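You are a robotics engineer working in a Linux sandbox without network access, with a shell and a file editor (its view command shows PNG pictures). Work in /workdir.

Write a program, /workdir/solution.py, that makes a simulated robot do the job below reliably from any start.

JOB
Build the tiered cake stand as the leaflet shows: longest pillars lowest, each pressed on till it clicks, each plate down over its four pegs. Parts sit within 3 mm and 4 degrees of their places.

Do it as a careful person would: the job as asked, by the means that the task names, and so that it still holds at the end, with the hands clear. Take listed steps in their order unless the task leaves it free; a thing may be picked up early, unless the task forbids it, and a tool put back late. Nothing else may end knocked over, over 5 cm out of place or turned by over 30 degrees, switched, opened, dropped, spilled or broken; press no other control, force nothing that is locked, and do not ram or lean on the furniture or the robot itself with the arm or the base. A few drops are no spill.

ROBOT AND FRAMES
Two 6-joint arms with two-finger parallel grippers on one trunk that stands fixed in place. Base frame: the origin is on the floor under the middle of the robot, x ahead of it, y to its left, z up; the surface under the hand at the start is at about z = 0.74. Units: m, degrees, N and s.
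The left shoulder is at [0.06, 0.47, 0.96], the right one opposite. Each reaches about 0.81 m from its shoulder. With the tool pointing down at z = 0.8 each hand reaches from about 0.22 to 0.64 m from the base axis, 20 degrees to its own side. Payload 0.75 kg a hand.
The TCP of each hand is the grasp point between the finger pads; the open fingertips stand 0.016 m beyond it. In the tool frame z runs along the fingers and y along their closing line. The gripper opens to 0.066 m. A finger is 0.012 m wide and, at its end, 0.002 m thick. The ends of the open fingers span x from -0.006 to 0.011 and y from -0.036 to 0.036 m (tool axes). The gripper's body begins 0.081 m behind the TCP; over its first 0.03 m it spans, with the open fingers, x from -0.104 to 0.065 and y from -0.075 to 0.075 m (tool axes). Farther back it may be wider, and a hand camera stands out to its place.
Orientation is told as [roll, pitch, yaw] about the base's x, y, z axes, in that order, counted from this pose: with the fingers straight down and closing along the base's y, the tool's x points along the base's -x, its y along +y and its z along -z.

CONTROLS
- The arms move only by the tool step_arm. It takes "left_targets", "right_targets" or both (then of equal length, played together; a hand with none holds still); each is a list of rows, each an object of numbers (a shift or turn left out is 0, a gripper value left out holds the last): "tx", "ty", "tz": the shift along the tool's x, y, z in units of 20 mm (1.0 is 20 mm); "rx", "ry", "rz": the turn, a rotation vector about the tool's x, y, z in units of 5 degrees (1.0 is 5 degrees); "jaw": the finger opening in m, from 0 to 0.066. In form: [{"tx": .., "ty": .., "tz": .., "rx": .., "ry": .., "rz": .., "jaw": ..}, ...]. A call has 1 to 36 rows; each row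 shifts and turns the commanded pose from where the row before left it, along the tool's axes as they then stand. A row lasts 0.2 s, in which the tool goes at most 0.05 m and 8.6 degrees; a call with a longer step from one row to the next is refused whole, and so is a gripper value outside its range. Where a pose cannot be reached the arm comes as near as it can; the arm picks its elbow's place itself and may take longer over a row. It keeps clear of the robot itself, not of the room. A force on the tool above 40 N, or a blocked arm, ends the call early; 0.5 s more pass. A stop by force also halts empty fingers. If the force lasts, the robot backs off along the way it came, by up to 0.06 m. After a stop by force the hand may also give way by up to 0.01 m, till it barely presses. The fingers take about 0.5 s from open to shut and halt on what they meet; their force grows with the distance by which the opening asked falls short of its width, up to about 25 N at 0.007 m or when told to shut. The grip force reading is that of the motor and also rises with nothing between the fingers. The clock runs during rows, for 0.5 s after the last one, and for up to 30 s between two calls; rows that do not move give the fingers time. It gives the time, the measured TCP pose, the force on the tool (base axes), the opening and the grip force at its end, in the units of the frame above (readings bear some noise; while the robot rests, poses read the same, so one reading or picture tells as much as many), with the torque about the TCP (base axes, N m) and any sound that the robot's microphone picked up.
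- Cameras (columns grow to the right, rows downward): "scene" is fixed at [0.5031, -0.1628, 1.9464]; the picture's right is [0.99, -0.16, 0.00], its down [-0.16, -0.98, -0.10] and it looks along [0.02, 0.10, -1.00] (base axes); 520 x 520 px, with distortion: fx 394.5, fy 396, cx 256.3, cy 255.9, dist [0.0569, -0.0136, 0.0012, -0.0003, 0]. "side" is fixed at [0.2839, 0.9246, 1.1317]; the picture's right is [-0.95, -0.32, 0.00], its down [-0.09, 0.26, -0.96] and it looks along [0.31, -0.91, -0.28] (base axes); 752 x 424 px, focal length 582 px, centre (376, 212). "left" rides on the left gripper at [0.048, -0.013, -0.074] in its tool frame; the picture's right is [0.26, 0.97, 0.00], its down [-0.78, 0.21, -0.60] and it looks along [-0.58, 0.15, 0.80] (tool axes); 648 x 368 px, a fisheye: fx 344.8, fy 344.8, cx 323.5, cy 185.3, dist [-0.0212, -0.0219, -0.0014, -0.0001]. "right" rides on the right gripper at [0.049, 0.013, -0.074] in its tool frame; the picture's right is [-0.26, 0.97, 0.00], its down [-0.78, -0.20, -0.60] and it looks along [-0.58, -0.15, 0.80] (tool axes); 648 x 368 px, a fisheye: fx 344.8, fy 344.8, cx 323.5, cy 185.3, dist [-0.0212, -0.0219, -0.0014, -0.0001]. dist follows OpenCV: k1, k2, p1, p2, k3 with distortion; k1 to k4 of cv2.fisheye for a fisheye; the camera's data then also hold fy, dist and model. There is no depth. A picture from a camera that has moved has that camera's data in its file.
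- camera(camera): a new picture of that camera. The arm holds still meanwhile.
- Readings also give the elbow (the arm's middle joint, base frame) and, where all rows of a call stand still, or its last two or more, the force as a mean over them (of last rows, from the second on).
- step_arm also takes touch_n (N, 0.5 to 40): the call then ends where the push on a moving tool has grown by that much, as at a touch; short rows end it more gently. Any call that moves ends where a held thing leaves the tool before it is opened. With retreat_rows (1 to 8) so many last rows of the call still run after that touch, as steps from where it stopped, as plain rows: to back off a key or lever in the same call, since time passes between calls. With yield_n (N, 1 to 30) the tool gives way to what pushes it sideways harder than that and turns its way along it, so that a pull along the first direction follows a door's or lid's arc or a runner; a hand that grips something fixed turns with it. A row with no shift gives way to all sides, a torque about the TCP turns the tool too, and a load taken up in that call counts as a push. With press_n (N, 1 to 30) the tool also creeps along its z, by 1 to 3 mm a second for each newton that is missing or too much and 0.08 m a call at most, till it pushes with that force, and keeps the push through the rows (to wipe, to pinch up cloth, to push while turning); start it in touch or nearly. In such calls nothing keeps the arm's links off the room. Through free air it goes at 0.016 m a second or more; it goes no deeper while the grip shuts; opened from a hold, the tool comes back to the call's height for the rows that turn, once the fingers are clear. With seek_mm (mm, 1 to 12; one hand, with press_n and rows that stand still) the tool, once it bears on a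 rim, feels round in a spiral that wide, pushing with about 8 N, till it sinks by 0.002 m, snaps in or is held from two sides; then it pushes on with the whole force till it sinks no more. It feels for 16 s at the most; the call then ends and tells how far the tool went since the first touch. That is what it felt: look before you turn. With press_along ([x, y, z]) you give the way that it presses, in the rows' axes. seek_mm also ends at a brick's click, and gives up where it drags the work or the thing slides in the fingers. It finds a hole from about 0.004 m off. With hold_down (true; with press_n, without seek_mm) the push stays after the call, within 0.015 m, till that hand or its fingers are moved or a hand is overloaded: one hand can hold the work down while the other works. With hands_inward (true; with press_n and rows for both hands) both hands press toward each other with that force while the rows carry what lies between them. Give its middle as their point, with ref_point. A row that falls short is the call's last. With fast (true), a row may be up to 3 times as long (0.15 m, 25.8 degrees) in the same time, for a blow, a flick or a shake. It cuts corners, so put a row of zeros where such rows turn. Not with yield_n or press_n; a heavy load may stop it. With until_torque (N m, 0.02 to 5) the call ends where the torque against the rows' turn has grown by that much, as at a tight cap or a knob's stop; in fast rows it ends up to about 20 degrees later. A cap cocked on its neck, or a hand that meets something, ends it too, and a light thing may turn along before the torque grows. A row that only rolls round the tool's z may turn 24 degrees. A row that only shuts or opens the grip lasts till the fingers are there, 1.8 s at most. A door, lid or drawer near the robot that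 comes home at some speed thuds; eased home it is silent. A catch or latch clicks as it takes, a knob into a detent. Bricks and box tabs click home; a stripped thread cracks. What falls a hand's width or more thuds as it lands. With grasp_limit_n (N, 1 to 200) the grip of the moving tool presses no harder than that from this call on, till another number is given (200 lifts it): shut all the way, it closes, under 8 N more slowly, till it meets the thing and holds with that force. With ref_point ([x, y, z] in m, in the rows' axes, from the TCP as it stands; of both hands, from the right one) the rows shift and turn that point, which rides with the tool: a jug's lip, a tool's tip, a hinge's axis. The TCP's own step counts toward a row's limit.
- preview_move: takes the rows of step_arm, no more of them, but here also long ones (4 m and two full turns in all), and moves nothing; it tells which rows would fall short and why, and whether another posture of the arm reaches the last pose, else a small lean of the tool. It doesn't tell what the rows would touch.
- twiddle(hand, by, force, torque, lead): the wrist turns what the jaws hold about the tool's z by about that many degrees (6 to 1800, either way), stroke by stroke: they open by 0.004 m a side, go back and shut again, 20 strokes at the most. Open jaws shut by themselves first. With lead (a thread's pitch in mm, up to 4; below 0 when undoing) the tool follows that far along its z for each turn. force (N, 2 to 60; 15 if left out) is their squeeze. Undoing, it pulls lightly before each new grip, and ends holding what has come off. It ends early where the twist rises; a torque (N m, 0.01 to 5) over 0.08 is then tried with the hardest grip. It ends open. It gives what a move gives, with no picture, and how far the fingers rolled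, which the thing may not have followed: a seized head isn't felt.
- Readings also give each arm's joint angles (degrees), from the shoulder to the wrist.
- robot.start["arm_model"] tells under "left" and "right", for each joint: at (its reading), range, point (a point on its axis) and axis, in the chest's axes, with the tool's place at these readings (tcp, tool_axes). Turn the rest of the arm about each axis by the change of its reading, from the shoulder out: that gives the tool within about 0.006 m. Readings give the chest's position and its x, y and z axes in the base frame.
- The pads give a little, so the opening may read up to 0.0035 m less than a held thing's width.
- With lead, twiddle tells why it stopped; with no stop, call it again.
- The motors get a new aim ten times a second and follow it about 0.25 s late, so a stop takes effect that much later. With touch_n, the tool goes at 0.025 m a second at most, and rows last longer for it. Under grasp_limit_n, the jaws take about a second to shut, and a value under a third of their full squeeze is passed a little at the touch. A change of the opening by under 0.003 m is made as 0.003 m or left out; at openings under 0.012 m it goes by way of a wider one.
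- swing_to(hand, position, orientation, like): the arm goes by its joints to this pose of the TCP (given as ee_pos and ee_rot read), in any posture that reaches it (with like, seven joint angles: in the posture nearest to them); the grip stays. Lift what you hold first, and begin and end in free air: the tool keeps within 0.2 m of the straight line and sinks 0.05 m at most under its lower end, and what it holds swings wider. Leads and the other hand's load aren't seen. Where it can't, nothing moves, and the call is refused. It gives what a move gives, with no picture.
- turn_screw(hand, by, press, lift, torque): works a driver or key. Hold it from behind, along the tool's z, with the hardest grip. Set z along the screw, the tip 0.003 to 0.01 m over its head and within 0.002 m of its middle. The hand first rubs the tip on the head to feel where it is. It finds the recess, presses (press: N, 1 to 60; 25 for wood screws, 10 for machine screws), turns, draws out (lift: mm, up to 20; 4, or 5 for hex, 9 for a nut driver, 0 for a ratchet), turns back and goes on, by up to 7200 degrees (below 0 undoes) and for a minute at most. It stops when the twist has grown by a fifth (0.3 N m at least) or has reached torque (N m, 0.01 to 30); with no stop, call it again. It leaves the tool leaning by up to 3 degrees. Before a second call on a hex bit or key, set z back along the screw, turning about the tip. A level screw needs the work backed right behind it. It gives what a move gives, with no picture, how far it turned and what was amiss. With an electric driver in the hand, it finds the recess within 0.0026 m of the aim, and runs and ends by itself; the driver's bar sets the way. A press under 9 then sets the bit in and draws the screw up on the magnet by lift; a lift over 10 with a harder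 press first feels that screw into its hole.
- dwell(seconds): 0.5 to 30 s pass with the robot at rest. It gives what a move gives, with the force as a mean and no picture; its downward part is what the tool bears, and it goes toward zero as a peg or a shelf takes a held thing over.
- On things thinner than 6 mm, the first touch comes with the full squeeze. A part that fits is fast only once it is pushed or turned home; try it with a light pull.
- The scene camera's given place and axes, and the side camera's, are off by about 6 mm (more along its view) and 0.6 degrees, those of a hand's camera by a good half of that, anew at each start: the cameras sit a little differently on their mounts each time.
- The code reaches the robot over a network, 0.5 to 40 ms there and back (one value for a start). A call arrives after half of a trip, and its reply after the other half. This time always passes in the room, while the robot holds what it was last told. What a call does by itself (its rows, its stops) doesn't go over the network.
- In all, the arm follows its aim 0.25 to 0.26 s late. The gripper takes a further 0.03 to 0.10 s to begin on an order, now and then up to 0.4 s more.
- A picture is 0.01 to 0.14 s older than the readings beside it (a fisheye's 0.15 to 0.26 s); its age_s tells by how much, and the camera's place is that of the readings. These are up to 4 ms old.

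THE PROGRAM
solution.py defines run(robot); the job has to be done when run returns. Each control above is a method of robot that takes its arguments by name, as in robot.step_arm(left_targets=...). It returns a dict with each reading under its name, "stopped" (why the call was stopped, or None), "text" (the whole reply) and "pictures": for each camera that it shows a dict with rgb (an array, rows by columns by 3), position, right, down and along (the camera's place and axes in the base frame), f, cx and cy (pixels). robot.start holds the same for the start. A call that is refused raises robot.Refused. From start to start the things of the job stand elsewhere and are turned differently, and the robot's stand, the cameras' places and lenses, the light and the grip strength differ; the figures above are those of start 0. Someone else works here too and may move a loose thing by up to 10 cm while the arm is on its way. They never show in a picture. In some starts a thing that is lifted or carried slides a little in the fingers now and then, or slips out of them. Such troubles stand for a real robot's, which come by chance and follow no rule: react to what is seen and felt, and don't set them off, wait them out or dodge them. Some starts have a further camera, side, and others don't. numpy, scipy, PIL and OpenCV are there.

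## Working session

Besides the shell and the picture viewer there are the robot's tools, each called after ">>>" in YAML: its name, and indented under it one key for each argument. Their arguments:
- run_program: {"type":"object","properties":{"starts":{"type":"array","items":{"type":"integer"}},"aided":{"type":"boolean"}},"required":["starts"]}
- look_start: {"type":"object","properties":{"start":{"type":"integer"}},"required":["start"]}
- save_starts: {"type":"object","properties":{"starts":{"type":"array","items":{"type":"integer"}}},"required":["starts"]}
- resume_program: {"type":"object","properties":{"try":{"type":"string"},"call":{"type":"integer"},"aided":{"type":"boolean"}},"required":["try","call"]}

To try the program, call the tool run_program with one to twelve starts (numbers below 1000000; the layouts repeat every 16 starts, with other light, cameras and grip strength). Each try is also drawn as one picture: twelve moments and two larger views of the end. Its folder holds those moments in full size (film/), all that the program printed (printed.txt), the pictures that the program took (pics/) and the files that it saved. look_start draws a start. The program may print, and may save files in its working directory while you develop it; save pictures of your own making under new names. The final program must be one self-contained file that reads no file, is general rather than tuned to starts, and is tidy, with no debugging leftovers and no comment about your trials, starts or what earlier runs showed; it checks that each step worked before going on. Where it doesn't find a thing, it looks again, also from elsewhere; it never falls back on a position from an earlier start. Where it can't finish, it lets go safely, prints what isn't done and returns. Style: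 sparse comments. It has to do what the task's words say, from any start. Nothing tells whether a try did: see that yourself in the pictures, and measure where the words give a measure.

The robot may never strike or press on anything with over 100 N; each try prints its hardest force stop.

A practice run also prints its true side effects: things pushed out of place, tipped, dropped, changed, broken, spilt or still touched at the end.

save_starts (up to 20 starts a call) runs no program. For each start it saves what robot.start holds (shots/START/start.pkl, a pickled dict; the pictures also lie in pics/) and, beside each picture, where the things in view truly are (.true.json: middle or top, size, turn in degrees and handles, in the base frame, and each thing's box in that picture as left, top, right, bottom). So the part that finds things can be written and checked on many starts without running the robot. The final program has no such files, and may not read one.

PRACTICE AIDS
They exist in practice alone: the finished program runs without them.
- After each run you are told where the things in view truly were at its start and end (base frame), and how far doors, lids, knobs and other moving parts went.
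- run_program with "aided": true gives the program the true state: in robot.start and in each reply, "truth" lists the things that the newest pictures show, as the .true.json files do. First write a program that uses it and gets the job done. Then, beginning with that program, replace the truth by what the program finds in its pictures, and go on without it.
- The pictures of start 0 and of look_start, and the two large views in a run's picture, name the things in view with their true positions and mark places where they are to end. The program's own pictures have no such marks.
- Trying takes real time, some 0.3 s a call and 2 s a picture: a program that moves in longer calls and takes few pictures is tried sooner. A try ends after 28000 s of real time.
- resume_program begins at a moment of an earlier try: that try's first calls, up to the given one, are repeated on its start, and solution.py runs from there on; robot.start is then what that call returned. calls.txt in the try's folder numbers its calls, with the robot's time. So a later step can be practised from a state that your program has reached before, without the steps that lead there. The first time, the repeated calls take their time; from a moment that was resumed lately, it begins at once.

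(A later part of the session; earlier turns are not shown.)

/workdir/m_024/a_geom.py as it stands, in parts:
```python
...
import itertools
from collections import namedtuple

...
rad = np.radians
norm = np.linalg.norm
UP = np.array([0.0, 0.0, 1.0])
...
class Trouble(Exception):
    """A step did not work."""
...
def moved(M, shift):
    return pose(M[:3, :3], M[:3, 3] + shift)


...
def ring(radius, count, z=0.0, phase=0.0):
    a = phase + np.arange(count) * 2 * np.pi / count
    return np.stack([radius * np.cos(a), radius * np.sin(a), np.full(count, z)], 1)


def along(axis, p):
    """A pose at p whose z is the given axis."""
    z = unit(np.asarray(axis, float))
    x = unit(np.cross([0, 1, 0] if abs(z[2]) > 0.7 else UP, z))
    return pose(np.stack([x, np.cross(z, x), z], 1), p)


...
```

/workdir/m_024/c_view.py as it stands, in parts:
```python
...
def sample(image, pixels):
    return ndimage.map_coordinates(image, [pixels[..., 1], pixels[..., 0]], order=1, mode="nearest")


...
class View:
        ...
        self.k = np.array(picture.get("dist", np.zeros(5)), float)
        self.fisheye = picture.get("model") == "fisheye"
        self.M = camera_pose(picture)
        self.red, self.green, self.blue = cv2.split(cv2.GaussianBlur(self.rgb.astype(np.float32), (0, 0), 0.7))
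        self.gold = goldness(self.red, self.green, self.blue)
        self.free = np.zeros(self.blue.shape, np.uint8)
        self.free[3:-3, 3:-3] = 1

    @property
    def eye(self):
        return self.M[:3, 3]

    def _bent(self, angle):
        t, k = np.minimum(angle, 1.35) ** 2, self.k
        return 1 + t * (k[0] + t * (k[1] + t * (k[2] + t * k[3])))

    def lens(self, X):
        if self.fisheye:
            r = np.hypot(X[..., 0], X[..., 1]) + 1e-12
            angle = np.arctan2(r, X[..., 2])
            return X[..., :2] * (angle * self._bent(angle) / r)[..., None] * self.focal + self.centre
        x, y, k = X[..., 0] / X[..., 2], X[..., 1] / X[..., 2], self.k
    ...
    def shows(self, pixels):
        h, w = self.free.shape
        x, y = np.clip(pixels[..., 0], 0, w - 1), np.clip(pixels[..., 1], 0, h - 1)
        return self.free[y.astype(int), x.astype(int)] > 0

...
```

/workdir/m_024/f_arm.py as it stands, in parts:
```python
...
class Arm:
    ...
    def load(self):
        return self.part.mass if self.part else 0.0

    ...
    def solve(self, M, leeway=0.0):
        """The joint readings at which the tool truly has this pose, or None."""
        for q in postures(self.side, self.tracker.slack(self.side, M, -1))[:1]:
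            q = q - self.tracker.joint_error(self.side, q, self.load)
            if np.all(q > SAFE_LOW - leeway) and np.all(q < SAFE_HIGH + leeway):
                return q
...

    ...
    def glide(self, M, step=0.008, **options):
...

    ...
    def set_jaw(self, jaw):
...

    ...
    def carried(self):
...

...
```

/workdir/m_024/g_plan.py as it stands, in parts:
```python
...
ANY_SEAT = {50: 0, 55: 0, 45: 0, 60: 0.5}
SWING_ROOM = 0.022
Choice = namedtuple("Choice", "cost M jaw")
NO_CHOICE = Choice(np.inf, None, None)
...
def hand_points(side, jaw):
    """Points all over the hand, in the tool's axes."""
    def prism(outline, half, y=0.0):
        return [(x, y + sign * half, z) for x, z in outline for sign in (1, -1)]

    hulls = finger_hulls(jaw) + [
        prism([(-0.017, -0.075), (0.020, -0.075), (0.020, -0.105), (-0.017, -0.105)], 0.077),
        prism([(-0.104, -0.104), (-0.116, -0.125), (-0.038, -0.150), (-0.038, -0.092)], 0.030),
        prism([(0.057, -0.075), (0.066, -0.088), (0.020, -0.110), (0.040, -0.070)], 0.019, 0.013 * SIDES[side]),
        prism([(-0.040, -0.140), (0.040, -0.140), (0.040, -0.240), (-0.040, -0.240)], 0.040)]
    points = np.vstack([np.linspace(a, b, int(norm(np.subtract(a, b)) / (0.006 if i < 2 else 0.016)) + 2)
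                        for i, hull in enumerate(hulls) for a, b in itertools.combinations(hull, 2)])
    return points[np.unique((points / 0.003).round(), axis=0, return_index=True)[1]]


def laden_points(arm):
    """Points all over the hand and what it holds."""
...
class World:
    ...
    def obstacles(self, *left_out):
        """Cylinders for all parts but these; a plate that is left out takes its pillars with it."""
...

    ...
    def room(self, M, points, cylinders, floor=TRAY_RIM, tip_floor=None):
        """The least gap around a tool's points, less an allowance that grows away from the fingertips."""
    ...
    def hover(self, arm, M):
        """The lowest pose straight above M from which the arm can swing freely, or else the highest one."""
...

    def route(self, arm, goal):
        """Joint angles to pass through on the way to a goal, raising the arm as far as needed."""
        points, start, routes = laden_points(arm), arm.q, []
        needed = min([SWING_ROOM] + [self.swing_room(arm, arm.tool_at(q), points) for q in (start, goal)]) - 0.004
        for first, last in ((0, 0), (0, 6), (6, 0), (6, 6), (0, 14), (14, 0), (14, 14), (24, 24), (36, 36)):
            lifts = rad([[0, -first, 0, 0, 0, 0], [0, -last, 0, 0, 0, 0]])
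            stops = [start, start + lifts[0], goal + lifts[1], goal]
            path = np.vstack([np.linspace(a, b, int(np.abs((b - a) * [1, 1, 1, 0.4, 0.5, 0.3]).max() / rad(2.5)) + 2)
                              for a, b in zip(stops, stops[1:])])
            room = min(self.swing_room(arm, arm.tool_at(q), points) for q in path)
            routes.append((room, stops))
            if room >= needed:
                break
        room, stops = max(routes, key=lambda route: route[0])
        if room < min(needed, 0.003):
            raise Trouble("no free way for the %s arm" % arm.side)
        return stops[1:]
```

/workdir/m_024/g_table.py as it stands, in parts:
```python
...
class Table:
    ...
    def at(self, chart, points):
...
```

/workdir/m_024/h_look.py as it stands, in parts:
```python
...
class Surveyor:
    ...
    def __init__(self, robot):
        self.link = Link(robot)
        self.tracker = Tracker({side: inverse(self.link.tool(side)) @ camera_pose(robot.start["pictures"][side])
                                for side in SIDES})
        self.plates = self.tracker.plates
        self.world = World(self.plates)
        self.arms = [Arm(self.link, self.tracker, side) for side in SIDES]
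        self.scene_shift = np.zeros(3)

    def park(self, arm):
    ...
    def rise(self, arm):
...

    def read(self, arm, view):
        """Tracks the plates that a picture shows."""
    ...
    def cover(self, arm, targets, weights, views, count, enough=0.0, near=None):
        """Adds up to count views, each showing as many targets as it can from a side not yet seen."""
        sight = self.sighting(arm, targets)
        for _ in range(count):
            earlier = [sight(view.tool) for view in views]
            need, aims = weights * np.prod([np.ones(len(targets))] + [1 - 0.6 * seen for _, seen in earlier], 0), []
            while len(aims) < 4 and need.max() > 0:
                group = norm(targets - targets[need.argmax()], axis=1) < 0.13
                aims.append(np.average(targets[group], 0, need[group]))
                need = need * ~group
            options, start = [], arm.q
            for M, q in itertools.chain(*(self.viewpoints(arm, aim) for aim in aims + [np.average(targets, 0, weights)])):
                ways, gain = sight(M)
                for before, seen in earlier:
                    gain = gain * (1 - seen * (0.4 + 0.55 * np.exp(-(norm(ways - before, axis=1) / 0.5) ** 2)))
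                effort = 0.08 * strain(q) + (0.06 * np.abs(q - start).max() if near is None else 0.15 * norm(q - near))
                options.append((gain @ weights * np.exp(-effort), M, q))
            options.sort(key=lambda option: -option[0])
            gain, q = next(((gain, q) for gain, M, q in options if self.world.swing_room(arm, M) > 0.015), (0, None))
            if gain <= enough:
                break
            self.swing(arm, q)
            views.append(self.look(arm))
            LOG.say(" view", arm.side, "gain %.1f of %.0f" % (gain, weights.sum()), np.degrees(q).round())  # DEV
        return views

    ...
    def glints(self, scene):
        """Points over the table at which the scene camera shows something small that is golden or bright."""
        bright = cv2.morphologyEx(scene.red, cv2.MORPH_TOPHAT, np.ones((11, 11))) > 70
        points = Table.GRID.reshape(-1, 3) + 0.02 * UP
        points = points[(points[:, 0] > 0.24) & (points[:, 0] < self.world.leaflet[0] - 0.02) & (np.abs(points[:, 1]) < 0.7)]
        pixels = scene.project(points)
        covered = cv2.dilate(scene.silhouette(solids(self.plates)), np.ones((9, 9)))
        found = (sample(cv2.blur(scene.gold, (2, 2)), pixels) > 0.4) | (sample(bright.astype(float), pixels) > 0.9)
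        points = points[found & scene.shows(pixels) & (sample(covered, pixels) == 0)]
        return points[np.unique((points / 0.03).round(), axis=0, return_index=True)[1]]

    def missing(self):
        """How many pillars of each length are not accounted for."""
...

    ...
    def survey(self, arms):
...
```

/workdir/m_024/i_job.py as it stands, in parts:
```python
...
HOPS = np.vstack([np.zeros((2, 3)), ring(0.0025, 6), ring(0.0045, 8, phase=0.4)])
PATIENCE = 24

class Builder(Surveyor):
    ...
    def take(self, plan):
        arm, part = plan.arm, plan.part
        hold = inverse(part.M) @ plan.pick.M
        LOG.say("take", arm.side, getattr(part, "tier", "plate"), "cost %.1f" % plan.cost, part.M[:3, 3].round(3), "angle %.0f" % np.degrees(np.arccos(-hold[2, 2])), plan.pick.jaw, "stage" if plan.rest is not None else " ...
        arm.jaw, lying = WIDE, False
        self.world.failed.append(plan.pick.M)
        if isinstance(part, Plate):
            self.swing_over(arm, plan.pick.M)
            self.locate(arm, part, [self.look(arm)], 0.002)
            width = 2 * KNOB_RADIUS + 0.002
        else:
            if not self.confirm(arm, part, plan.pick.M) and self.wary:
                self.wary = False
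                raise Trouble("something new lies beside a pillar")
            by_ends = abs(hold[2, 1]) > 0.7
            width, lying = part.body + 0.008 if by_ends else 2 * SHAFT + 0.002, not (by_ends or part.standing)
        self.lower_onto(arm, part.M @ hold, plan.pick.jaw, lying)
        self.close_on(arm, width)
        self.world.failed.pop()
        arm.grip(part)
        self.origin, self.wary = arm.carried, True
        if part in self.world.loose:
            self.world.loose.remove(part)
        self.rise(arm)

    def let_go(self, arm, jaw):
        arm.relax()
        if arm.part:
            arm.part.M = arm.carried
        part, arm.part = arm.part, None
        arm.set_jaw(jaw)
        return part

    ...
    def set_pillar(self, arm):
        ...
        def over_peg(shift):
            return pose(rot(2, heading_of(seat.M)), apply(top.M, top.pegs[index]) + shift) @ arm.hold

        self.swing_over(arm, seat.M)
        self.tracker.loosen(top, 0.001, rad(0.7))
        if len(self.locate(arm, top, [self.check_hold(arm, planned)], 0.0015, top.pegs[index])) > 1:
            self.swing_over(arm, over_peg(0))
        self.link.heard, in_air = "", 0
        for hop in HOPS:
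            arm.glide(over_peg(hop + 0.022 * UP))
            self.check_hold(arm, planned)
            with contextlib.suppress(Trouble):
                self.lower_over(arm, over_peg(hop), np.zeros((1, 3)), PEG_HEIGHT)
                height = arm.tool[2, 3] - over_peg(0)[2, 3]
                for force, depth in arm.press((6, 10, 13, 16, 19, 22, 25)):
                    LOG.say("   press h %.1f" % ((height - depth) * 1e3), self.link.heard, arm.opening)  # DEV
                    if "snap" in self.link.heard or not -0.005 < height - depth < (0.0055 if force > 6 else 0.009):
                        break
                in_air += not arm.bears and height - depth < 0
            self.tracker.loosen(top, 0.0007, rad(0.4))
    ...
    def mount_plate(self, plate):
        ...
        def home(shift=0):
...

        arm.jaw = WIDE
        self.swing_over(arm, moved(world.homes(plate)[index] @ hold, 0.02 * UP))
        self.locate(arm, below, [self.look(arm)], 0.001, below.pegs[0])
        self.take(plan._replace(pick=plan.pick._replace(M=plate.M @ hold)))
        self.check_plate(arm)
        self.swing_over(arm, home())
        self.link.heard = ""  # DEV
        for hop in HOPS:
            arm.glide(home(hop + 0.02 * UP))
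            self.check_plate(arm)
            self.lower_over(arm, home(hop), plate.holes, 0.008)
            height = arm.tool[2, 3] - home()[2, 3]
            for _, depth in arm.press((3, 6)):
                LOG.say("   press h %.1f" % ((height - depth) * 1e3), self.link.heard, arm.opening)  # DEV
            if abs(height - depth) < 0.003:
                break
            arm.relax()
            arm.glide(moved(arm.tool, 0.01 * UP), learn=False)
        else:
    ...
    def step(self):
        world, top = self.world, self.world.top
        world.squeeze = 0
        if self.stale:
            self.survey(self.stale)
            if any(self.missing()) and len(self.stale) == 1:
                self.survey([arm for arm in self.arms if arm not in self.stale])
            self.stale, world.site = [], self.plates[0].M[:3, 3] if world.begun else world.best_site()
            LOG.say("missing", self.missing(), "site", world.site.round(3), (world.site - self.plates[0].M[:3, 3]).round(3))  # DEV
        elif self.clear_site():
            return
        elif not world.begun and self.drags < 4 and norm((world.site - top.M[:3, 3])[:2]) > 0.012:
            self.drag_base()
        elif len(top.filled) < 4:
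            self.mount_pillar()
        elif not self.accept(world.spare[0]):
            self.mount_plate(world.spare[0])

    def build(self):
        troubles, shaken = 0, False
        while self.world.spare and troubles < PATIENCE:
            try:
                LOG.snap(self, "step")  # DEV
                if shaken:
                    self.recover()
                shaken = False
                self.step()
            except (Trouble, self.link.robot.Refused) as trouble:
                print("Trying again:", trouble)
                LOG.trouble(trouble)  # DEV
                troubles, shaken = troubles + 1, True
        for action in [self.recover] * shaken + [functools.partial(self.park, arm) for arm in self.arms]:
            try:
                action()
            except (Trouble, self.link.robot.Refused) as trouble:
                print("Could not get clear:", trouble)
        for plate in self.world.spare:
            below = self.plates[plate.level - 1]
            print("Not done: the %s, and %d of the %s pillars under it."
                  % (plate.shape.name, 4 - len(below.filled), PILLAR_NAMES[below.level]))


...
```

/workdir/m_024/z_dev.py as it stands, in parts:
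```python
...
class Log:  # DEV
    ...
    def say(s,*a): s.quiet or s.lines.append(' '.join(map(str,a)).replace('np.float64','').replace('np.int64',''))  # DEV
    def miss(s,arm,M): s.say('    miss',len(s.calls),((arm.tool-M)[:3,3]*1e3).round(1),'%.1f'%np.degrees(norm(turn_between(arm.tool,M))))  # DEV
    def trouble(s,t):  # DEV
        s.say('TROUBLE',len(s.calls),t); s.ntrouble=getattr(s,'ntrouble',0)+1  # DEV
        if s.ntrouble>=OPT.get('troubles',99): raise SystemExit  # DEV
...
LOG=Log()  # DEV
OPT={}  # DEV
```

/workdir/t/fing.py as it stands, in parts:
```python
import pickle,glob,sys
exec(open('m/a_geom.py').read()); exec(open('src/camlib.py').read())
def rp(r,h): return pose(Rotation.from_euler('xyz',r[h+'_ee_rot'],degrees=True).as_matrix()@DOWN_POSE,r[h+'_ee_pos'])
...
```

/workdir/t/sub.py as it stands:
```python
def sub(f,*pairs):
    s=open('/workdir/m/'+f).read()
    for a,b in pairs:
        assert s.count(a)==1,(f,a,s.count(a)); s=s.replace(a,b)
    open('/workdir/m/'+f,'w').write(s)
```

```bash
cd /workdir && python3 - <<'E'
exec(open('t/sub.py').read())
sub('g_plan.py',("""    def route(self, arm, goal):""","""    def way_up(self, arm):
        \"\"\"Poses that raise a held pillar and, where there is room, draw it away from the table's edge.\"\"\"
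        start, points, others = moved(arm.tool, 0.02 * UP), laden_points(arm), self.obstacles(arm.part)
        shifts = np.vstack([np.zeros(3), ring(0.04, 8), ring(0.08, 8)])
        margins = np.minimum(self.table.at(self.table.inside, arm.carried[:3, 3] + shifts), EDGE_MARGIN)
        for shift in shifts[np.argsort(0.4 * norm(shifts, axis=1) - margins)]:
            if not shift.any():
                return [self.hover(arm, arm.tool)]
            goal = self.hover(arm, moved(start, shift))
            poses = [moved(start, (goal - start)[:3, 3] * t) for t in np.linspace(0, 1, 9)]
            qs = [arm.solve(M) for M in poses]
            if all(q is not None and np.abs(q - qs[0]).max() < rad(45) for q in qs):
                if min(self.room(M, points, others) for M in poses[1:]) > 0.008:
                    return [start, goal]

    def route(self, arm, goal):"""),
("SWING_ROOM = 0.022\n","SWING_ROOM, EDGE_MARGIN = 0.022, 0.14\n"),
("""    @property
    def spare(self):""","""    @property
    def progress(self):
        return sum(plate.placed + len(plate.filled) for plate in self.plates)

    @property
    def spare(self):"""))
sub('i_job.py',("""            self.world.loose.remove(part)
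        self.rise(arm)
""","""            self.world.loose.remove(part)
        for M in self.world.way_up(arm) if isinstance(part, Pillar) else [self.world.hover(arm, arm.tool)]:
            LOG.say("  up", (M - arm.tool)[:3, 3].round(3))  # DEV
            arm.glide(M)
        LOG.drop(arm, "up")  # DEV
"""),
("PATIENCE = 24","PATIENCE = 7"),
("""        troubles, shaken = 0, False
        while self.world.spare and troubles < PATIENCE:""","""        troubles, shaken = Counter(), False
        while self.world.spare and troubles[self.world.progress] < PATIENCE:"""),
("""                troubles, shaken = troubles + 1, True
""","""                troubles[self.world.progress] += 1
                shaken = True
"""),
("""            if any(self.missing()) and len(self.stale) == 1:
                self.survey([arm for arm in self.arms if arm not in self.stale])
""","""            if max(self.missing()) > 0 and len(self.stale) == 1:
                self.survey([arm for arm in self.arms if arm not in self.stale])
            self.thorough = max(self.missing()) > 0
"""),
("""            arm.glide(over_peg(hop + 0.022 * UP))
""","""            arm.glide(over_peg(hop + 0.022 * UP))
            LOG.drop(arm, "over")  # DEV
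"""),
("""            arm.glide(home(hop + 0.02 * UP))
""","""            arm.glide(home(hop + 0.02 * UP))
            LOG.drop(arm, "over")  # DEV
"""))
sub('a_geom.py',("from collections import namedtuple","from collections import Counter, namedtuple"))
sub('h_look.py',("        self.scene_shift = np.zeros(3)\n","        self.scene_shift, self.thorough = np.zeros(3), False\n"),
("""                options.append((gain @ weights * np.exp(-effort), M, q))""","""                if arm.part:
                    effort += 8 * max(EDGE_MARGIN - self.world.table.at(self.world.table.inside, M[:3, 3]), 0)
                options.append((gain @ weights * np.exp(-effort), M, q))"""),
("""        \"\"\"Points over the table at which the scene camera shows something small that is golden or bright.\"\"\"
""","""        \"\"\"Points at which the scene camera shows something small and golden or bright; in a thorough search, all.\"\"\"
"""),
("""        points = points[found & scene.shows(pixels) & (sample(covered, pixels) == 0)]
        return points[np.unique((points / 0.03).round(), axis=0, return_index=True)[1]]
""","""        found &= scene.shows(pixels) & (sample(covered, pixels) == 0)
        return np.vstack([thinned(points[found], 0.03)] + [thinned(points, 0.06)] * self.thorough)
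"""))
sub('g_plan.py',("    return points[np.unique((points / 0.003).round(), axis=0, return_index=True)[1]]","    return thinned(points, 0.003)"))
sub('a_geom.py',("""def along(axis, p):""","""def thinned(points, step):
    return points[np.unique((points / step).round(), axis=0, return_index=True)[1]]


def along(axis, p):"""))
sub('z_dev.py',("    def trouble(s,t):  # DEV\n","""    def drop(s,arm,where):  # DEV
        if OPT.get('drop') and OPT['drop'][0]==where:  # DEV
            o=OPT.pop('drop')  # DEV
            if len(o)>1: arm.glide(moved(arm.tool,o[1]))  # DEV
            arm.set_jaw(0.045); arm.set_jaw(0); raise Trouble('test drop')  # DEV
    def trouble(s,t):  # DEV
"""))
E
grep -n "def sample" -A8 m/c_view.py; cat t/build.py; grep -n STEP runs/024_start40/log.txt | tr '\n' ';'
```

```text
21:def sample(image, pixels):
22-    return ndimage.map_coordinates(image, [pixels[..., 1], pixels[..., 0]], order=1, mode="nearest")
23-
24-
25-def peak(scores):
26-    """The place and height of each row's maximum, and whether it lies inside the row."""
27-    rows, best = np.arange(len(scores)), scores.argmax(1)
28-    at = np.clip(best, 1, scores.shape[1] - 2)
29-    before, top, after = scores[rows, at - 1], scores[rows, at], scores[rows, at + 1]
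import glob,sys,re
s=''.join(open(f).read() for f in sorted(glob.glob('/workdir/m/*.py')))
if len(sys.argv)>1 and sys.argv[1]=='final':
    s=s.replace('    try:  # DEV\n        builder.build()\n','    builder.build()\n')
    s=''.join(l for l in s.splitlines(True) if not l.rstrip().endswith('# DEV')).rstrip()+'\n'
else:
    opt=eval('dict(%s)'%(sys.argv[1] if len(sys.argv)>1 else ''))
    s+='OPT.update(%r)\n'%opt
    s=s.replace('raise SystemExit','raise Halt').replace('    finally: LOG.save()','    except Halt: pass\n    finally: LOG.save()')+'class Halt(BaseException): pass\n'
    if 'resume' in opt:
        s=s.replace('    builder = Builder(robot)\n','''    L=pickle.load(open('/workdir/runs/%s/log.pkl'%OPT['resume'][0],'rb'))
    robot.start.update({k:v for k,v in L['begin'].items() if k!='pictures'}); robot.start['pictures']={k:dict(v,rgb=np.zeros((368,648,3),np.uint8)) for k,v in L['begin']['pictures'].items()}
    builder = Builder(robot)\n''')
compile(s,'solution.py','exec'); open('/workdir/solution.py','w').write(s); print(len(s.splitlines()),'lines')
1:STEP 0 clock 0.0 cpu 0;40:STEP 34 clock 69.1 cpu 15;58:STEP 52 clock 113.5 cpu 15;79:STEP 79 clock 159.5 cpu 17;99:STEP 106 clock 203.9 cpu 19;122:STEP 129 clock 251.7 cpu 21;142:STEP 154 clock 300.4 cpu 23;164:STEP 185 clock 347.0 cpu 24;183:STEP 210 clock 387.5 cpu 26;207:STEP 231 clock 428.0 cpu 27;226:STEP 252 clock 469.3 cpu 29;250:STEP 276 clock 516.4 cpu 31;272:STEP 303 clock 569.5 cpu 32;291:STEP 329 clock 613.8 cpu 35;309:STEP 351 clock 655.0 cpu 38;328:STEP 374 clock 702.1 cpu 40;340:STEP 389 clock 742.6 cpu 45;361:STEP 415 clock 791.0 cpu 47;
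```

```bash
cd /workdir && python3 - <<'E'
exec(open('t/sub.py').read())
sub('h_look.py',("""                    effort += 8 * max(EDGE_MARGIN - self.world.table.at(self.world.table.inside, M[:3, 3]), 0)""","""                    effort += 8 * max(EDGE_MARGIN - self.world.table.at(self.world.table.inside, [M[:3, 3]])[0], 0)"""))
E
python3 t/build.py "troubles=6,steps=5,resume=('024_start40',154),drop=('up',[-0.03,0.0,0])"; python3 - <<'E'
import pickle
L=pickle.load(open('/workdir/runs/024_start40/log.pkl','rb'))
for t in L['calls'][153]['r']['truth']: print(t['name'],t['centre'],t['tilt'])
E
```

```text
2259 lines
cake stand base [0.5, -0.049, 0.754] 0
large cake plate [0.645, -0.375, 0.759] 0
medium cake plate [0.681, 0.233, 0.759] 0
small cake plate [0.516, 0.291, 0.77] 0
long pillar [0.531, 0.016, 0.799] 0
long pillar [0.435, -0.018, 0.799] 0
long pillar [0.468, -0.114, 0.799] 0
long pillar [0.565, -0.081, 0.799] 0
medium pillar [0.494, -0.524, 0.757] 81
medium pillar [0.439, -0.346, 0.76] 90
medium pillar [0.583, -0.525, 0.757] 101
medium pillar [0.458, -0.465, 0.782] 0
short pillar [0.551, 0.185, 0.775] 0
short pillar [0.603, 0.146, 0.76] 91
short pillar [0.491, 0.182, 0.775] 0
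short pillar [0.64, 0.34, 0.76] 91
```

>>> resume_program:
  try: "024_start40"
  call: 154
  aided: true

```text
start 40: the program ran to its end; ended at 497 s after 110 calls; force stops 0; side effects: none; picture: runs/027_start40/film.png
truly, at the start (base frame, m): cake stand base middle [0.503, -0.073, 0.754], turned 103.0 degrees; large cake plate middle [0.645, -0.375, 0.759], turned -90.0 degrees; medium cake plate middle [0.681, 0.233, 0.759], turned -87.0 degrees; small cake plate middle [0.516, 0.291, 0.77], turned -87.0 degrees; long pillar middle [0.514, -0.285, 0.789], turned -90.0 degrees; long pillar middle [0.452, -0.272, 0.76], turned -114.0 degrees; long pillar middle [0.504, -0.416, 0.76], turned 58.0 degrees; long pillar middle [0.514, -0.465, 0.789], turned -90.0 degrees; medium pillar middle [0.494, -0.524, 0.757], turned -18.0 degrees; medium pillar middle [0.439, -0.346, 0.76], turned -131.0 degrees; medium pillar middle [0.583, -0.525, 0.757], turned -161.0 degrees; medium pillar middle [0.458, -0.465, 0.782], turned -90.0 degrees; short pillar middle [0.551, 0.185, 0.775], turned -87.0 degrees; short pillar middle [0.603, 0.146, 0.76], turned -121.0 degrees; short pillar middle [0.491, 0.182, 0.775], turned -87.0 degrees; short pillar middle [0.64, 0.34, 0.76], turned -166.0 degrees
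truly, at the end (base frame, m): cake stand base middle [0.5, -0.049, 0.754], turned 109.0 degrees; large cake plate middle [0.5, -0.05, 0.843], turned -26.0 degrees; medium cake plate middle [0.681, 0.233, 0.759], turned -87.0 degrees; small cake plate middle [0.516, 0.291, 0.77], turned -87.0 degrees; long pillar middle [0.531, 0.015, 0.799], turned 15.0 degrees; long pillar middle [0.435, -0.018, 0.799], turned -99.0 degrees; long pillar middle [0.468, -0.114, 0.799], turned -113.0 degrees; long pillar middle [0.565, -0.081, 0.799], turned -114.0 degrees; medium pillar middle [0.496, -0.524, 0.757], turned -15.0 degrees; medium pillar middle [0.482, 0.001, 0.871], turned -101.0 degrees; medium pillar middle [0.584, -0.525, 0.757], turned -162.0 degrees; medium pillar middle [0.551, -0.032, 0.871], turned -90.0 degrees; short pillar middle [0.551, 0.185, 0.775], turned -87.0 degrees; short pillar middle [0.603, 0.146, 0.76], turned -121.0 degrees; short pillar middle [0.491, 0.182, 0.775], turned -87.0 degrees; short pillar middle [0.64, 0.34, 0.76], turned -166.0 degrees
Trying again: test drop
```

```bash
cd /workdir && python3 t/show.py 027 | cut -c1-200; python3 t/build.py "troubles=6,steps=6,resume=('024_start40',154),drop=('up',[-0.05,-0.075,0])"
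```

```text
== 027_start40

154/300s rplate $0.4 a20 up [0. 0. 0.11] TROUBLE 167 test drop
167/326s v v v v v v found1L1S1L1L shift[0. 0. 0.]
184/360s rplate $0.4 a20 up [0. 0. 0.11] HT HT -0.7 -0.7 v lies [-0.5 -1.1 -0.9 -0.4] 1.0
211/406s r1 $0.1 a50 c0.79[0.,-0.2,0.5] up [0. 0. 0.02] up [0.08 0. 0.09] h49.7 v h49.7 2.2 1.8 0.9!
242/454s r1 $0.2 a50 v c0.66[0.1,-0.2,0.1] up [0. 0. 0.02] up [ 0.079 -0.001 0.09 ] h50.5 h50.5 0.9!
264/497s
2259 lines
```

>>> resume_program:
  try: "024_start40"
  call: 154
  aided: true

```text
start 40: the program ran to its end; ended at 607 s after 152 calls; force stops 0; side effects: none; picture: runs/028_start40/film.png
truly, at the start (base frame, m): cake stand base middle [0.503, -0.073, 0.754], turned 103.0 degrees; large cake plate middle [0.645, -0.375, 0.759], turned -90.0 degrees; medium cake plate middle [0.681, 0.233, 0.759], turned -87.0 degrees; small cake plate middle [0.516, 0.291, 0.77], turned -87.0 degrees; long pillar middle [0.514, -0.285, 0.789], turned -90.0 degrees; long pillar middle [0.452, -0.272, 0.76], turned -114.0 degrees; long pillar middle [0.504, -0.416, 0.76], turned 58.0 degrees; long pillar middle [0.514, -0.465, 0.789], turned -90.0 degrees; medium pillar middle [0.494, -0.524, 0.757], turned -18.0 degrees; medium pillar middle [0.439, -0.346, 0.76], turned -131.0 degrees; medium pillar middle [0.583, -0.525, 0.757], turned -161.0 degrees; medium pillar middle [0.458, -0.465, 0.782], turned -90.0 degrees; short pillar middle [0.551, 0.185, 0.775], turned -87.0 degrees; short pillar middle [0.603, 0.146, 0.76], turned -121.0 degrees; short pillar middle [0.491, 0.182, 0.775], turned -87.0 degrees; short pillar middle [0.64, 0.34, 0.76], turned -166.0 degrees
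truly, at the end (base frame, m): cake stand base middle [0.5, -0.049, 0.754], turned 109.0 degrees; large cake plate middle [0.5, -0.05, 0.843], turned -26.0 degrees; medium cake plate middle [0.681, 0.233, 0.759], turned -87.0 degrees; small cake plate middle [0.516, 0.291, 0.77], turned -87.0 degrees; long pillar middle [0.531, 0.015, 0.799], turned 15.0 degrees; long pillar middle [0.435, -0.018, 0.799], turned -99.0 degrees; long pillar middle [0.468, -0.114, 0.799], turned -113.0 degrees; long pillar middle [0.565, -0.081, 0.799], turned -114.0 degrees; medium pillar middle [0.518, -0.101, 0.871], turned -75.0 degrees; medium pillar middle [0.482, 0.001, 0.871], turned -18.0 degrees; medium pillar middle [0.583, -0.526, 0.757], turned -161.0 degrees; medium pillar middle [0.551, -0.033, 0.871], turned -92.0 degrees; short pillar middle [0.551, 0.185, 0.775], turned -87.0 degrees; short pillar middle [0.603, 0.146, 0.76], turned -121.0 degrees; short pillar middle [0.491, 0.182, 0.775], turned -87.0 degrees; short pillar middle [0.64, 0.34, 0.76], turned -166.0 degrees
Trying again: test drop
```

```bash
cd /workdir && python3 t/show.py 028 | cut -c1-250
```

```text
== 028_start40

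154/300s rplate $0.4 a20 up [0. 0. 0.11] TROUBLE 167 test drop
167/328s v v v v v v found1L1S1L v found1L1S1L v v v v v v v found2S2S2L2L missing [0, 1, 0] shift[0. 0. 0.]
202/411s rplate $0.4 a20 Fo v up [0. 0. 0.11] HT HT 0.9 -0.2 v lies [-1.4 -2.2 1.1 1.8] 0.5
233/473s r1 $0.1 a50 c0.79[-0.1,-0.1,0.4] up [0. 0. 0.02] up [0.079 0.001 0.089] h49.8 v h49.8 1.4!
256/516s r1 $0.2 a50 v c0.64[-0.2,0.3,0.,] up [0. 0. 0.02] up [ 0.081 -0. 0.091] h51.9 h51.9 1.5 1.3 0.3!
283/568s r1 $0.1 a50 v c0.60[-1.6,0.4,0.1] up [0. 0. 0.02] up [0.028 0.026 0.101] h50.0 h50.3 0.4!
306/607s
```

```bash
cd /workdir && python3 t/build.py "troubles=6,steps=6,resume=('024_start40',106),drop=('over',[0.012,0.012,0])"
```

```text
2259 lines
```

>>> resume_program:
  try: "024_start40"
  call: 106
  aided: true

```text
start 40: the program ran to its end; ended at 459 s after 114 calls; force stops 0; side effects: none; picture: runs/029_start40/film.png
truly, at the start (base frame, m): cake stand base middle [0.503, -0.073, 0.754], turned 103.0 degrees; large cake plate middle [0.645, -0.375, 0.759], turned -90.0 degrees; medium cake plate middle [0.681, 0.233, 0.759], turned -87.0 degrees; small cake plate middle [0.516, 0.291, 0.77], turned -87.0 degrees; long pillar middle [0.514, -0.285, 0.789], turned -90.0 degrees; long pillar middle [0.452, -0.272, 0.76], turned -114.0 degrees; long pillar middle [0.504, -0.416, 0.76], turned 58.0 degrees; long pillar middle [0.514, -0.465, 0.789], turned -90.0 degrees; medium pillar middle [0.494, -0.524, 0.757], turned -18.0 degrees; medium pillar middle [0.439, -0.346, 0.76], turned -131.0 degrees; medium pillar middle [0.583, -0.525, 0.757], turned -161.0 degrees; medium pillar middle [0.458, -0.465, 0.782], turned -90.0 degrees; short pillar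 middle [0.551, 0.185, 0.775], turned -87.0 degrees; short pillar middle [0.603, 0.146, 0.76], turned -121.0 degrees; short pillar middle [0.491, 0.182, 0.775], turned -87.0 degrees; short pillar middle [0.64, 0.34, 0.76], turned -166.0 degrees
truly, at the end (base frame, m): cake stand base middle [0.5, -0.049, 0.754], turned 110.0 degrees; large cake plate middle [0.645, -0.375, 0.759], turned -90.0 degrees; medium cake plate middle [0.681, 0.233, 0.759], turned -87.0 degrees; small cake plate middle [0.516, 0.291, 0.77], turned -87.0 degrees; long pillar middle [0.53, 0.016, 0.799], turned 16.0 degrees; long pillar middle [0.434, -0.02, 0.799], turned -135.0 degrees; long pillar middle [0.504, -0.416, 0.76], turned 58.0 degrees; long pillar middle [0.565, -0.079, 0.799], turned -112.0 degrees; medium pillar middle [0.494, -0.524, 0.757], turned -18.0 degrees; medium pillar middle [0.439, -0.346, 0.76], turned -131.0 degrees; medium pillar middle [0.583, -0.525, 0.757], turned -161.0 degrees; medium pillar middle [0.458, -0.465, 0.782], turned -90.0 degrees; short pillar middle [0.551, 0.185, 0.775], turned -87.0 degrees; short pillar middle [0.603, 0.146, 0.76], turned -121.0 degrees; short pillar middle [0.491, 0.182, 0.775], turned -87.0 degrees; short pillar middle [0.64, 0.34, 0.76], turned -166.0 degrees
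Trying again: test drop
Trying again: the right arm was stopped: stopped in row 17 (right hand): the arm was blocked (hand on something outside); the commanded pose is now the measured one
Trying again: the right arm was stopped: stopped in row 17 (right hand): the arm was blocked; the commanded pose is now the measured one
Trying again: the right arm was stopped: stopped in row 20 (right hand): the arm was blocked (hand on something outside); the commanded pose is now the measured one
```

```bash
cd /workdir && python3 t/show.py 029 | cut -c1-250;  python3 t/build.py "troubles=6,steps=6,resume=('024_start40',231),drop=('over',[0.015,0.015,0.01])"
```

```text
== 029_start40

106/204s r0 $0.2 a50 v c0.70[-0.3,-0.3,0.3] up [0. 0. 0.02] up [ 0.04 -0. 0.089] h50.2 v TROUBLE 126 test drop
126/255s v v v v TROUBLE 145 the right arm was stopped: stopped in row 17 (right hand): the arm was blocked (hand on something 
145/303s v v v v TROUBLE 158 the right arm was stopped: stopped in row 17 (right hand): the arm was blocked; the commanded pose
158/332s v v F1 v v v v TROUBLE 175 the right arm was stopped: stopped in row 20 (right hand): the arm was blocked (hand on something 
175/371s v v F1 v v v v v found1S1L0L1L0L1L shift[0. 0. 0.]
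193/405s r0 $0.2 a50 v c0.72[-0.4,0.2,-0.1] up [0. 0. 0.11] h49.8 v h49.3 1.3 0.4!
220/459s
2259 lines
```

>>> resume_program:
  try: "024_start40"
  call: 231
  aided: true

```text
start 40: the program ran to its end; ended at 689 s after 131 calls; force stops 0; side effects: none; picture: runs/030_start40/film.png
truly, at the start (base frame, m): cake stand base middle [0.503, -0.073, 0.754], turned 103.0 degrees; large cake plate middle [0.645, -0.375, 0.759], turned -90.0 degrees; medium cake plate middle [0.681, 0.233, 0.759], turned -87.0 degrees; small cake plate middle [0.516, 0.291, 0.77], turned -87.0 degrees; long pillar middle [0.514, -0.285, 0.789], turned -90.0 degrees; long pillar middle [0.452, -0.272, 0.76], turned -114.0 degrees; long pillar middle [0.504, -0.416, 0.76], turned 58.0 degrees; long pillar middle [0.514, -0.465, 0.789], turned -90.0 degrees; medium pillar middle [0.494, -0.524, 0.757], turned -18.0 degrees; medium pillar middle [0.439, -0.346, 0.76], turned -131.0 degrees; medium pillar middle [0.583, -0.525, 0.757], turned -161.0 degrees; medium pillar middle [0.458, -0.465, 0.782], turned -90.0 degrees; short pillar middle [0.551, 0.185, 0.775], turned -87.0 degrees; short pillar middle [0.603, 0.146, 0.76], turned -121.0 degrees; short pillar middle [0.491, 0.182, 0.775], turned -87.0 degrees; short pillar middle [0.64, 0.34, 0.76], turned -166.0 degrees
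truly, at the end (base frame, m): cake stand base middle [0.5, -0.05, 0.754], turned 109.0 degrees; large cake plate middle [0.499, -0.05, 0.843], turned -26.0 degrees; medium cake plate middle [0.499, -0.049, 0.908], turned -161.0 degrees; small cake plate middle [0.516, 0.291, 0.77], turned -87.0 degrees; long pillar middle [0.532, 0.015, 0.799], turned 15.0 degrees; long pillar middle [0.435, -0.018, 0.799], turned -99.0 degrees; long pillar middle [0.468, -0.114, 0.799], turned -113.0 degrees; long pillar middle [0.565, -0.082, 0.799], turned -114.0 degrees; medium pillar middle [0.448, -0.067, 0.871], turned -170.0 degrees; medium pillar middle [0.482, 0.001, 0.871], turned -101.0 degrees; medium pillar middle [0.517, -0.101, 0.871], turned -75.0 degrees; medium pillar middle [0.551, -0.033, 0.871], turned -105.0 degrees; short pillar middle [0.551, 0.185, 0.775], turned -87.0 degrees; short pillar middle [0.603, 0.146, 0.76], turned -121.0 degrees; short pillar middle [0.491, 0.182, 0.775], turned -87.0 degrees; short pillar middle [0.531, -0.065, 0.929], turned 159.0 degrees
Trying again: test drop
```

```bash
cd /workdir && python3 t/show.py 030 | cut -c1-250
```

```text
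== 030_start40

231/428s r1 $0.1 a50 v c0.64[-0.,-0.2,-0.1] up [0. 0. 0.02] up [0.028 0.027 0.089] h50.0 TROUBLE 247 test drop
247/463s v v v v v found1L1L shift[0. 0. 0.]
268/509s r1 $0.1 a50 v c0.74[0.4,-0.2,0.1] up [0. 0. 0.11] h50.1 F1 h50.3 1.4 0.7!
292/555s r1 $0.2 a50 v c0.75[-0.4,0.9,0.3] up [0. 0. 0.11] h50.5 h50.7 -0.2!
312/593s lplate $1.3 a40 up [0. 0. 0.11] HT HT -0.4 -0.5 v lies [ 0.4 -0.3 -1.5 -0.8] 0.9
340/648s l2 $0.4 a50 v c0.74[-0.3,-1.,0.1] up [0. 0. 0.11] h52.1 h52.8 1.4 0.6!
362/689s
```

```bash
cd /workdir && python3 - <<'E'
import pickle,numpy as np
L=pickle.load(open('runs/029_start40/log.pkl','rb'))
for n in list(range(140,178)):
    c=L['calls'][n-1]; r=c['r']
    if c['name']=='camera': print(n,'camera',c['args']); continue
    print(n,c['name'],len(c['args'].get('right_targets',[])),r.get('right_ee_pos'),r.get('right_ee_rot'),r.get('right_joint angles'),r.get('right_elbow'),r.get('right_contact_force'),r.get('heard'),(r.get('stopped') or '')[:70])
E
sed -n '/STEP 126/,/STEP 175/p' runs/029_start40/log.txt | grep -v track | cut -c1-150
```

```text
140 camera {'camera': 'right'}
141 step_arm 16 [0.4257, -0.3434, 0.8963] [0.0, -0.6, 28.0] [19.0, 12.3, 0.0, 106.5, 0.1, 60.7, -9.1] [0.175, -0.4298, 1.2402] [6.8, 1.4, -1.0] None 
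142 camera {'camera': 'right'}
143 step_arm 20 [0.5429, -0.2699, 0.9457] [1.4, -11.6, -92.2] [26.6, 39.4, 0.0, 53.0, -10.9, 92.0, 118.7] [0.271, -0.364, 1.1539] [-10.0, -5.4, -2.6] None 
144 camera {'camera': 'right'}
145 step_arm 18 [0.517, -0.6348, 0.9012] [-4.8, 44.8, -145.7] [-36.2, 25.5, 0.0, 97.3, 53.6, 59.1, 77.6] [0.2071, -0.5779, 1.205] [-4.5, 4.5, 0.7] None stopped in row 17 (right hand): the arm was blocked (hand on something
146 step_arm 3 [0.5183, -0.6331, 0.9019] [-4.3, 44.8, -144.8] [-36.0, 25.5, 0.0, 97.1, 53.4, 59.2, 77.3] [0.2081, -0.5781, 1.2049] [-3.4, 2.6, -0.5] None 
147 step_arm 24 [0.4135, -0.5993, 1.166] [0.0, -10.7, -19.5] [-20.2, -0.4, 0.0, 70.6, 0.2, 99.2, -0.7] [0.114, -0.4899, 1.2599] [-0.8, -0.5, -3.7] None 
148 swing_to 0 [0.4117, -0.6, 1.1687] [-0.3, -10.6, -19.8] [-20.1, -0.4, 0.0, 70.0, -0.3, 99.9, -0.5] [0.114, -0.4899, 1.2599] [-0.7, -0.1, -4.2] None 
149 camera {'camera': 'scene'}
150 step_arm 19 [0.6329, -0.4438, 0.8938] [-2.1, 29.9, 87.9] [12.5, 56.5, 0.0, 35.3, -29.5, 93.6, -76.5] [0.336, -0.4089, 1.0758] [-13.1, -3.1, -0.7] None 
151 camera {'camera': 'right'}
152 step_arm 10 [0.5108, -0.5485, 0.9019] [-1.0, 15.1, 117.6] [-4.6, 19.1, 0.0, 96.5, -14.8, 56.3, -115.0] [0.214, -0.4821, 1.2241] [8.1, -1.2, -1.3] None 
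153 camera {'camera': 'right'}
154 step_arm 16 [0.4247, -0.3434, 0.8954] [-0.3, -0.7, 28.0] [19.2, 12.1, 0.0, 106.9, -0.2, 60.2, -8.8] [0.175, -0.43, 1.241] [6.5, 2.4, -1.4] None 
155 camera {'camera': 'right'}
156 step_arm 20 [0.5415, -0.271, 0.9467] [1.2, -11.5, -92.1] [26.5, 39.0, 0.0, 53.5, -10.6, 91.9, 118.5] [0.27, -0.365, 1.156] [-9.6, -5.5, -1.8] None 
157 camera {'camera': 'right'}
158 step_arm 18 [0.5182, -0.6349, 0.9004] [-5.0, 45.2, -146.0] [-36.3, 25.9, 0.0, 97.2, 54.2, 59.1, 77.2] [0.208, -0.579, 1.2038] [-4.1, 3.9, 0.2] None stopped in row 17 (right hand): the arm was blocked; the commanded pos
159 step_arm 3 [0.519, -0.6343, 0.9007] [-4.8, 45.2, -145.7] [-36.2, 25.9, 0.0, 97.0, 54.0, 59.2, 77.2] [0.209, -0.5791, 1.2039] [-4.7, 2.6, 0.5] None 
160 step_arm 24 [0.4147, -0.5995, 1.1657] [-0.3, -10.4, -19.8] [-20.0, 0.0, 0.0, 70.0, -0.2, 99.6, -0.2] [0.1159, -0.4899, 1.26] [1.6, -0.4, -2.4] None 
161 swing_to 0 [0.4128, -0.5987, 1.1687] [-0.3, -10.6, -19.7] [-19.9, -0.4, 0.0, 70.0, -0.2, 99.8, -0.3] [0.1139, -0.4899, 1.2599] [3.0, -1.3, -1.5] None 
162 camera {'camera': 'scene'}
163 step_arm 19 [0.6339, -0.4419, 0.8942] [-2.4, 29.5, 87.5] [12.5, 56.9, 0.0, 34.3, -29.2, 94.0, -76.4] [0.337, -0.4078, 1.0741] [-14.9, -3.3, -0.7] None 
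164 camera {'camera': 'right'}
165 step_arm 10 [0.501, -0.5533, 0.9029] [-1.4, 14.6, 87.7] [-4.2, 21.4, 0.0, 92.4, -16.2, 65.1, -85.4] [0.225, -0.4819, 1.2171] [7.8, -0.5, -1.3] None 
166 camera {'camera': 'right'}
167 step_arm 12 [0.4548, -0.3264, 0.9061] [-0.6, 14.1, 27.8] [21.0, 26.3, 0.0, 83.7, -2.2, 83.9, -6.4] [0.2342, -0.403, 1.2032] [-6.4, -3.3, -0.7] None 
168 camera {'camera': 'right'}
169 step_arm 23 [0.5996, -0.4325, 0.8818] [1.0, -11.6, -121.9] [7.5, 48.7, 0.0, 48.1, -9.5, 89.8, 129.8] [0.323, -0.4348, 1.113] [-12.1, -1.6, -1.1] None 
170 camera {'camera': 'right'}
171 step_arm 23 [0.4175, -0.1112, 0.8998] [-0.9, 14.8, 27.7] [43.8, 46.3, 0.0, 49.6, 3.3, 98.6, 16.1] [0.246, -0.291, 1.124] [10.6, 10.2, -0.3] None 
172 camera {'camera': 'right'}
173 step_arm 15 [0.4867, -0.4784, 0.8853] [0.4, -13.3, -2.0] [-1.2, 13.2, 0.0, 108.8, 0.3, 44.7, 0.4] [0.1859, -0.473, 1.239] [7.4, 0.0, -2.3] None 
174 camera {'camera': 'right'}
175 step_arm 25 [0.5197, -0.612, 0.9362] [18.7, 37.5, -112.8] [-32.1, 19.1, 0.0, 98.4, 47.8, 57.0, 61.9] [0.1911, -0.5519, 1.2239] [2.5, -2.4, 0.1] None stopped in row 20 (right hand): the arm was blocked (hand on something
176 step_arm 3 [0.5197, -0.6118, 0.9358] [18.8, 37.3, -112.5] [-32.0, 19.1, 0.0, 98.4, 47.6, 57.0, 61.8] [0.1911, -0.5519, 1.2239] [0.1, -1.1, -0.1] None 
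177 step_arm 20 [0.4107, -0.5965, 1.1662] [-0.1, -10.5, -19.5] [-19.8, -1.0, 0.0, 71.2, -0.1, 99.4, -0.4] [0.1108, -0.488, 1.261] [2.3, -1.3, -0.7] None 
STEP 126 clock 254.7 cpu 2
    miss 131 [1.9 1.2 2.8] 0.9
 view right gain 12.9 of 16 [ 12.  56.  35. -29.  94. -76.]
 view right gain 21.6 of 46 [  -4.   19.   96.  -15.   56. -115.]
 view right gain 15.7 of 46 [ 19.  12. 107.   0.  60.  -9.]
 view right gain 7.3 of 46 [ 27.  39.  54. -11.  92. 119.]
TROUBLE 145 the right arm was stopped: stopped in row 17 (right hand): the arm was blocked (hand on something outside); the commanded pose is now the 
STEP 145 clock 302.6 cpu 7
 view right gain 12.9 of 16 [ 12.  56.  35. -29.  94. -76.]
 view right gain 22.3 of 46 [  -4.   19.   97.  -15.   56. -115.]
 view right gain 16.0 of 46 [ 19.  12. 107.   0.  60.  -9.]
 view right gain 7.3 of 46 [ 27.  39.  54. -11.  92. 119.]
TROUBLE 158 the right arm was stopped: stopped in row 17 (right hand): the arm was blocked; the commanded pose is now the measured one
STEP 158 clock 331.6 cpu 9
 view right gain 12.9 of 16 [ 12.  56.  35. -29.  94. -76.]
 view right gain 21.5 of 46 [ -4.  22.  92. -16.  65. -85.]
 view right gain 16.4 of 46 [21. 27. 84. -2. 84. -6.]
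 view right gain 8.9 of 46 [  8.  49.  48.  -9.  90. 130.]
 view right gain 5.3 of 46 [44. 46. 49.  4. 99. 16.]
 view right gain 5.0 of 46 [ -1.  13. 109.   1.  45.   0.]
TROUBLE 175 the right arm was stopped: stopped in row 20 (right hand): the arm was blocked (hand on something outside); the commanded pose is now the 
STEP 175 clock 370.8 cpu 13
```

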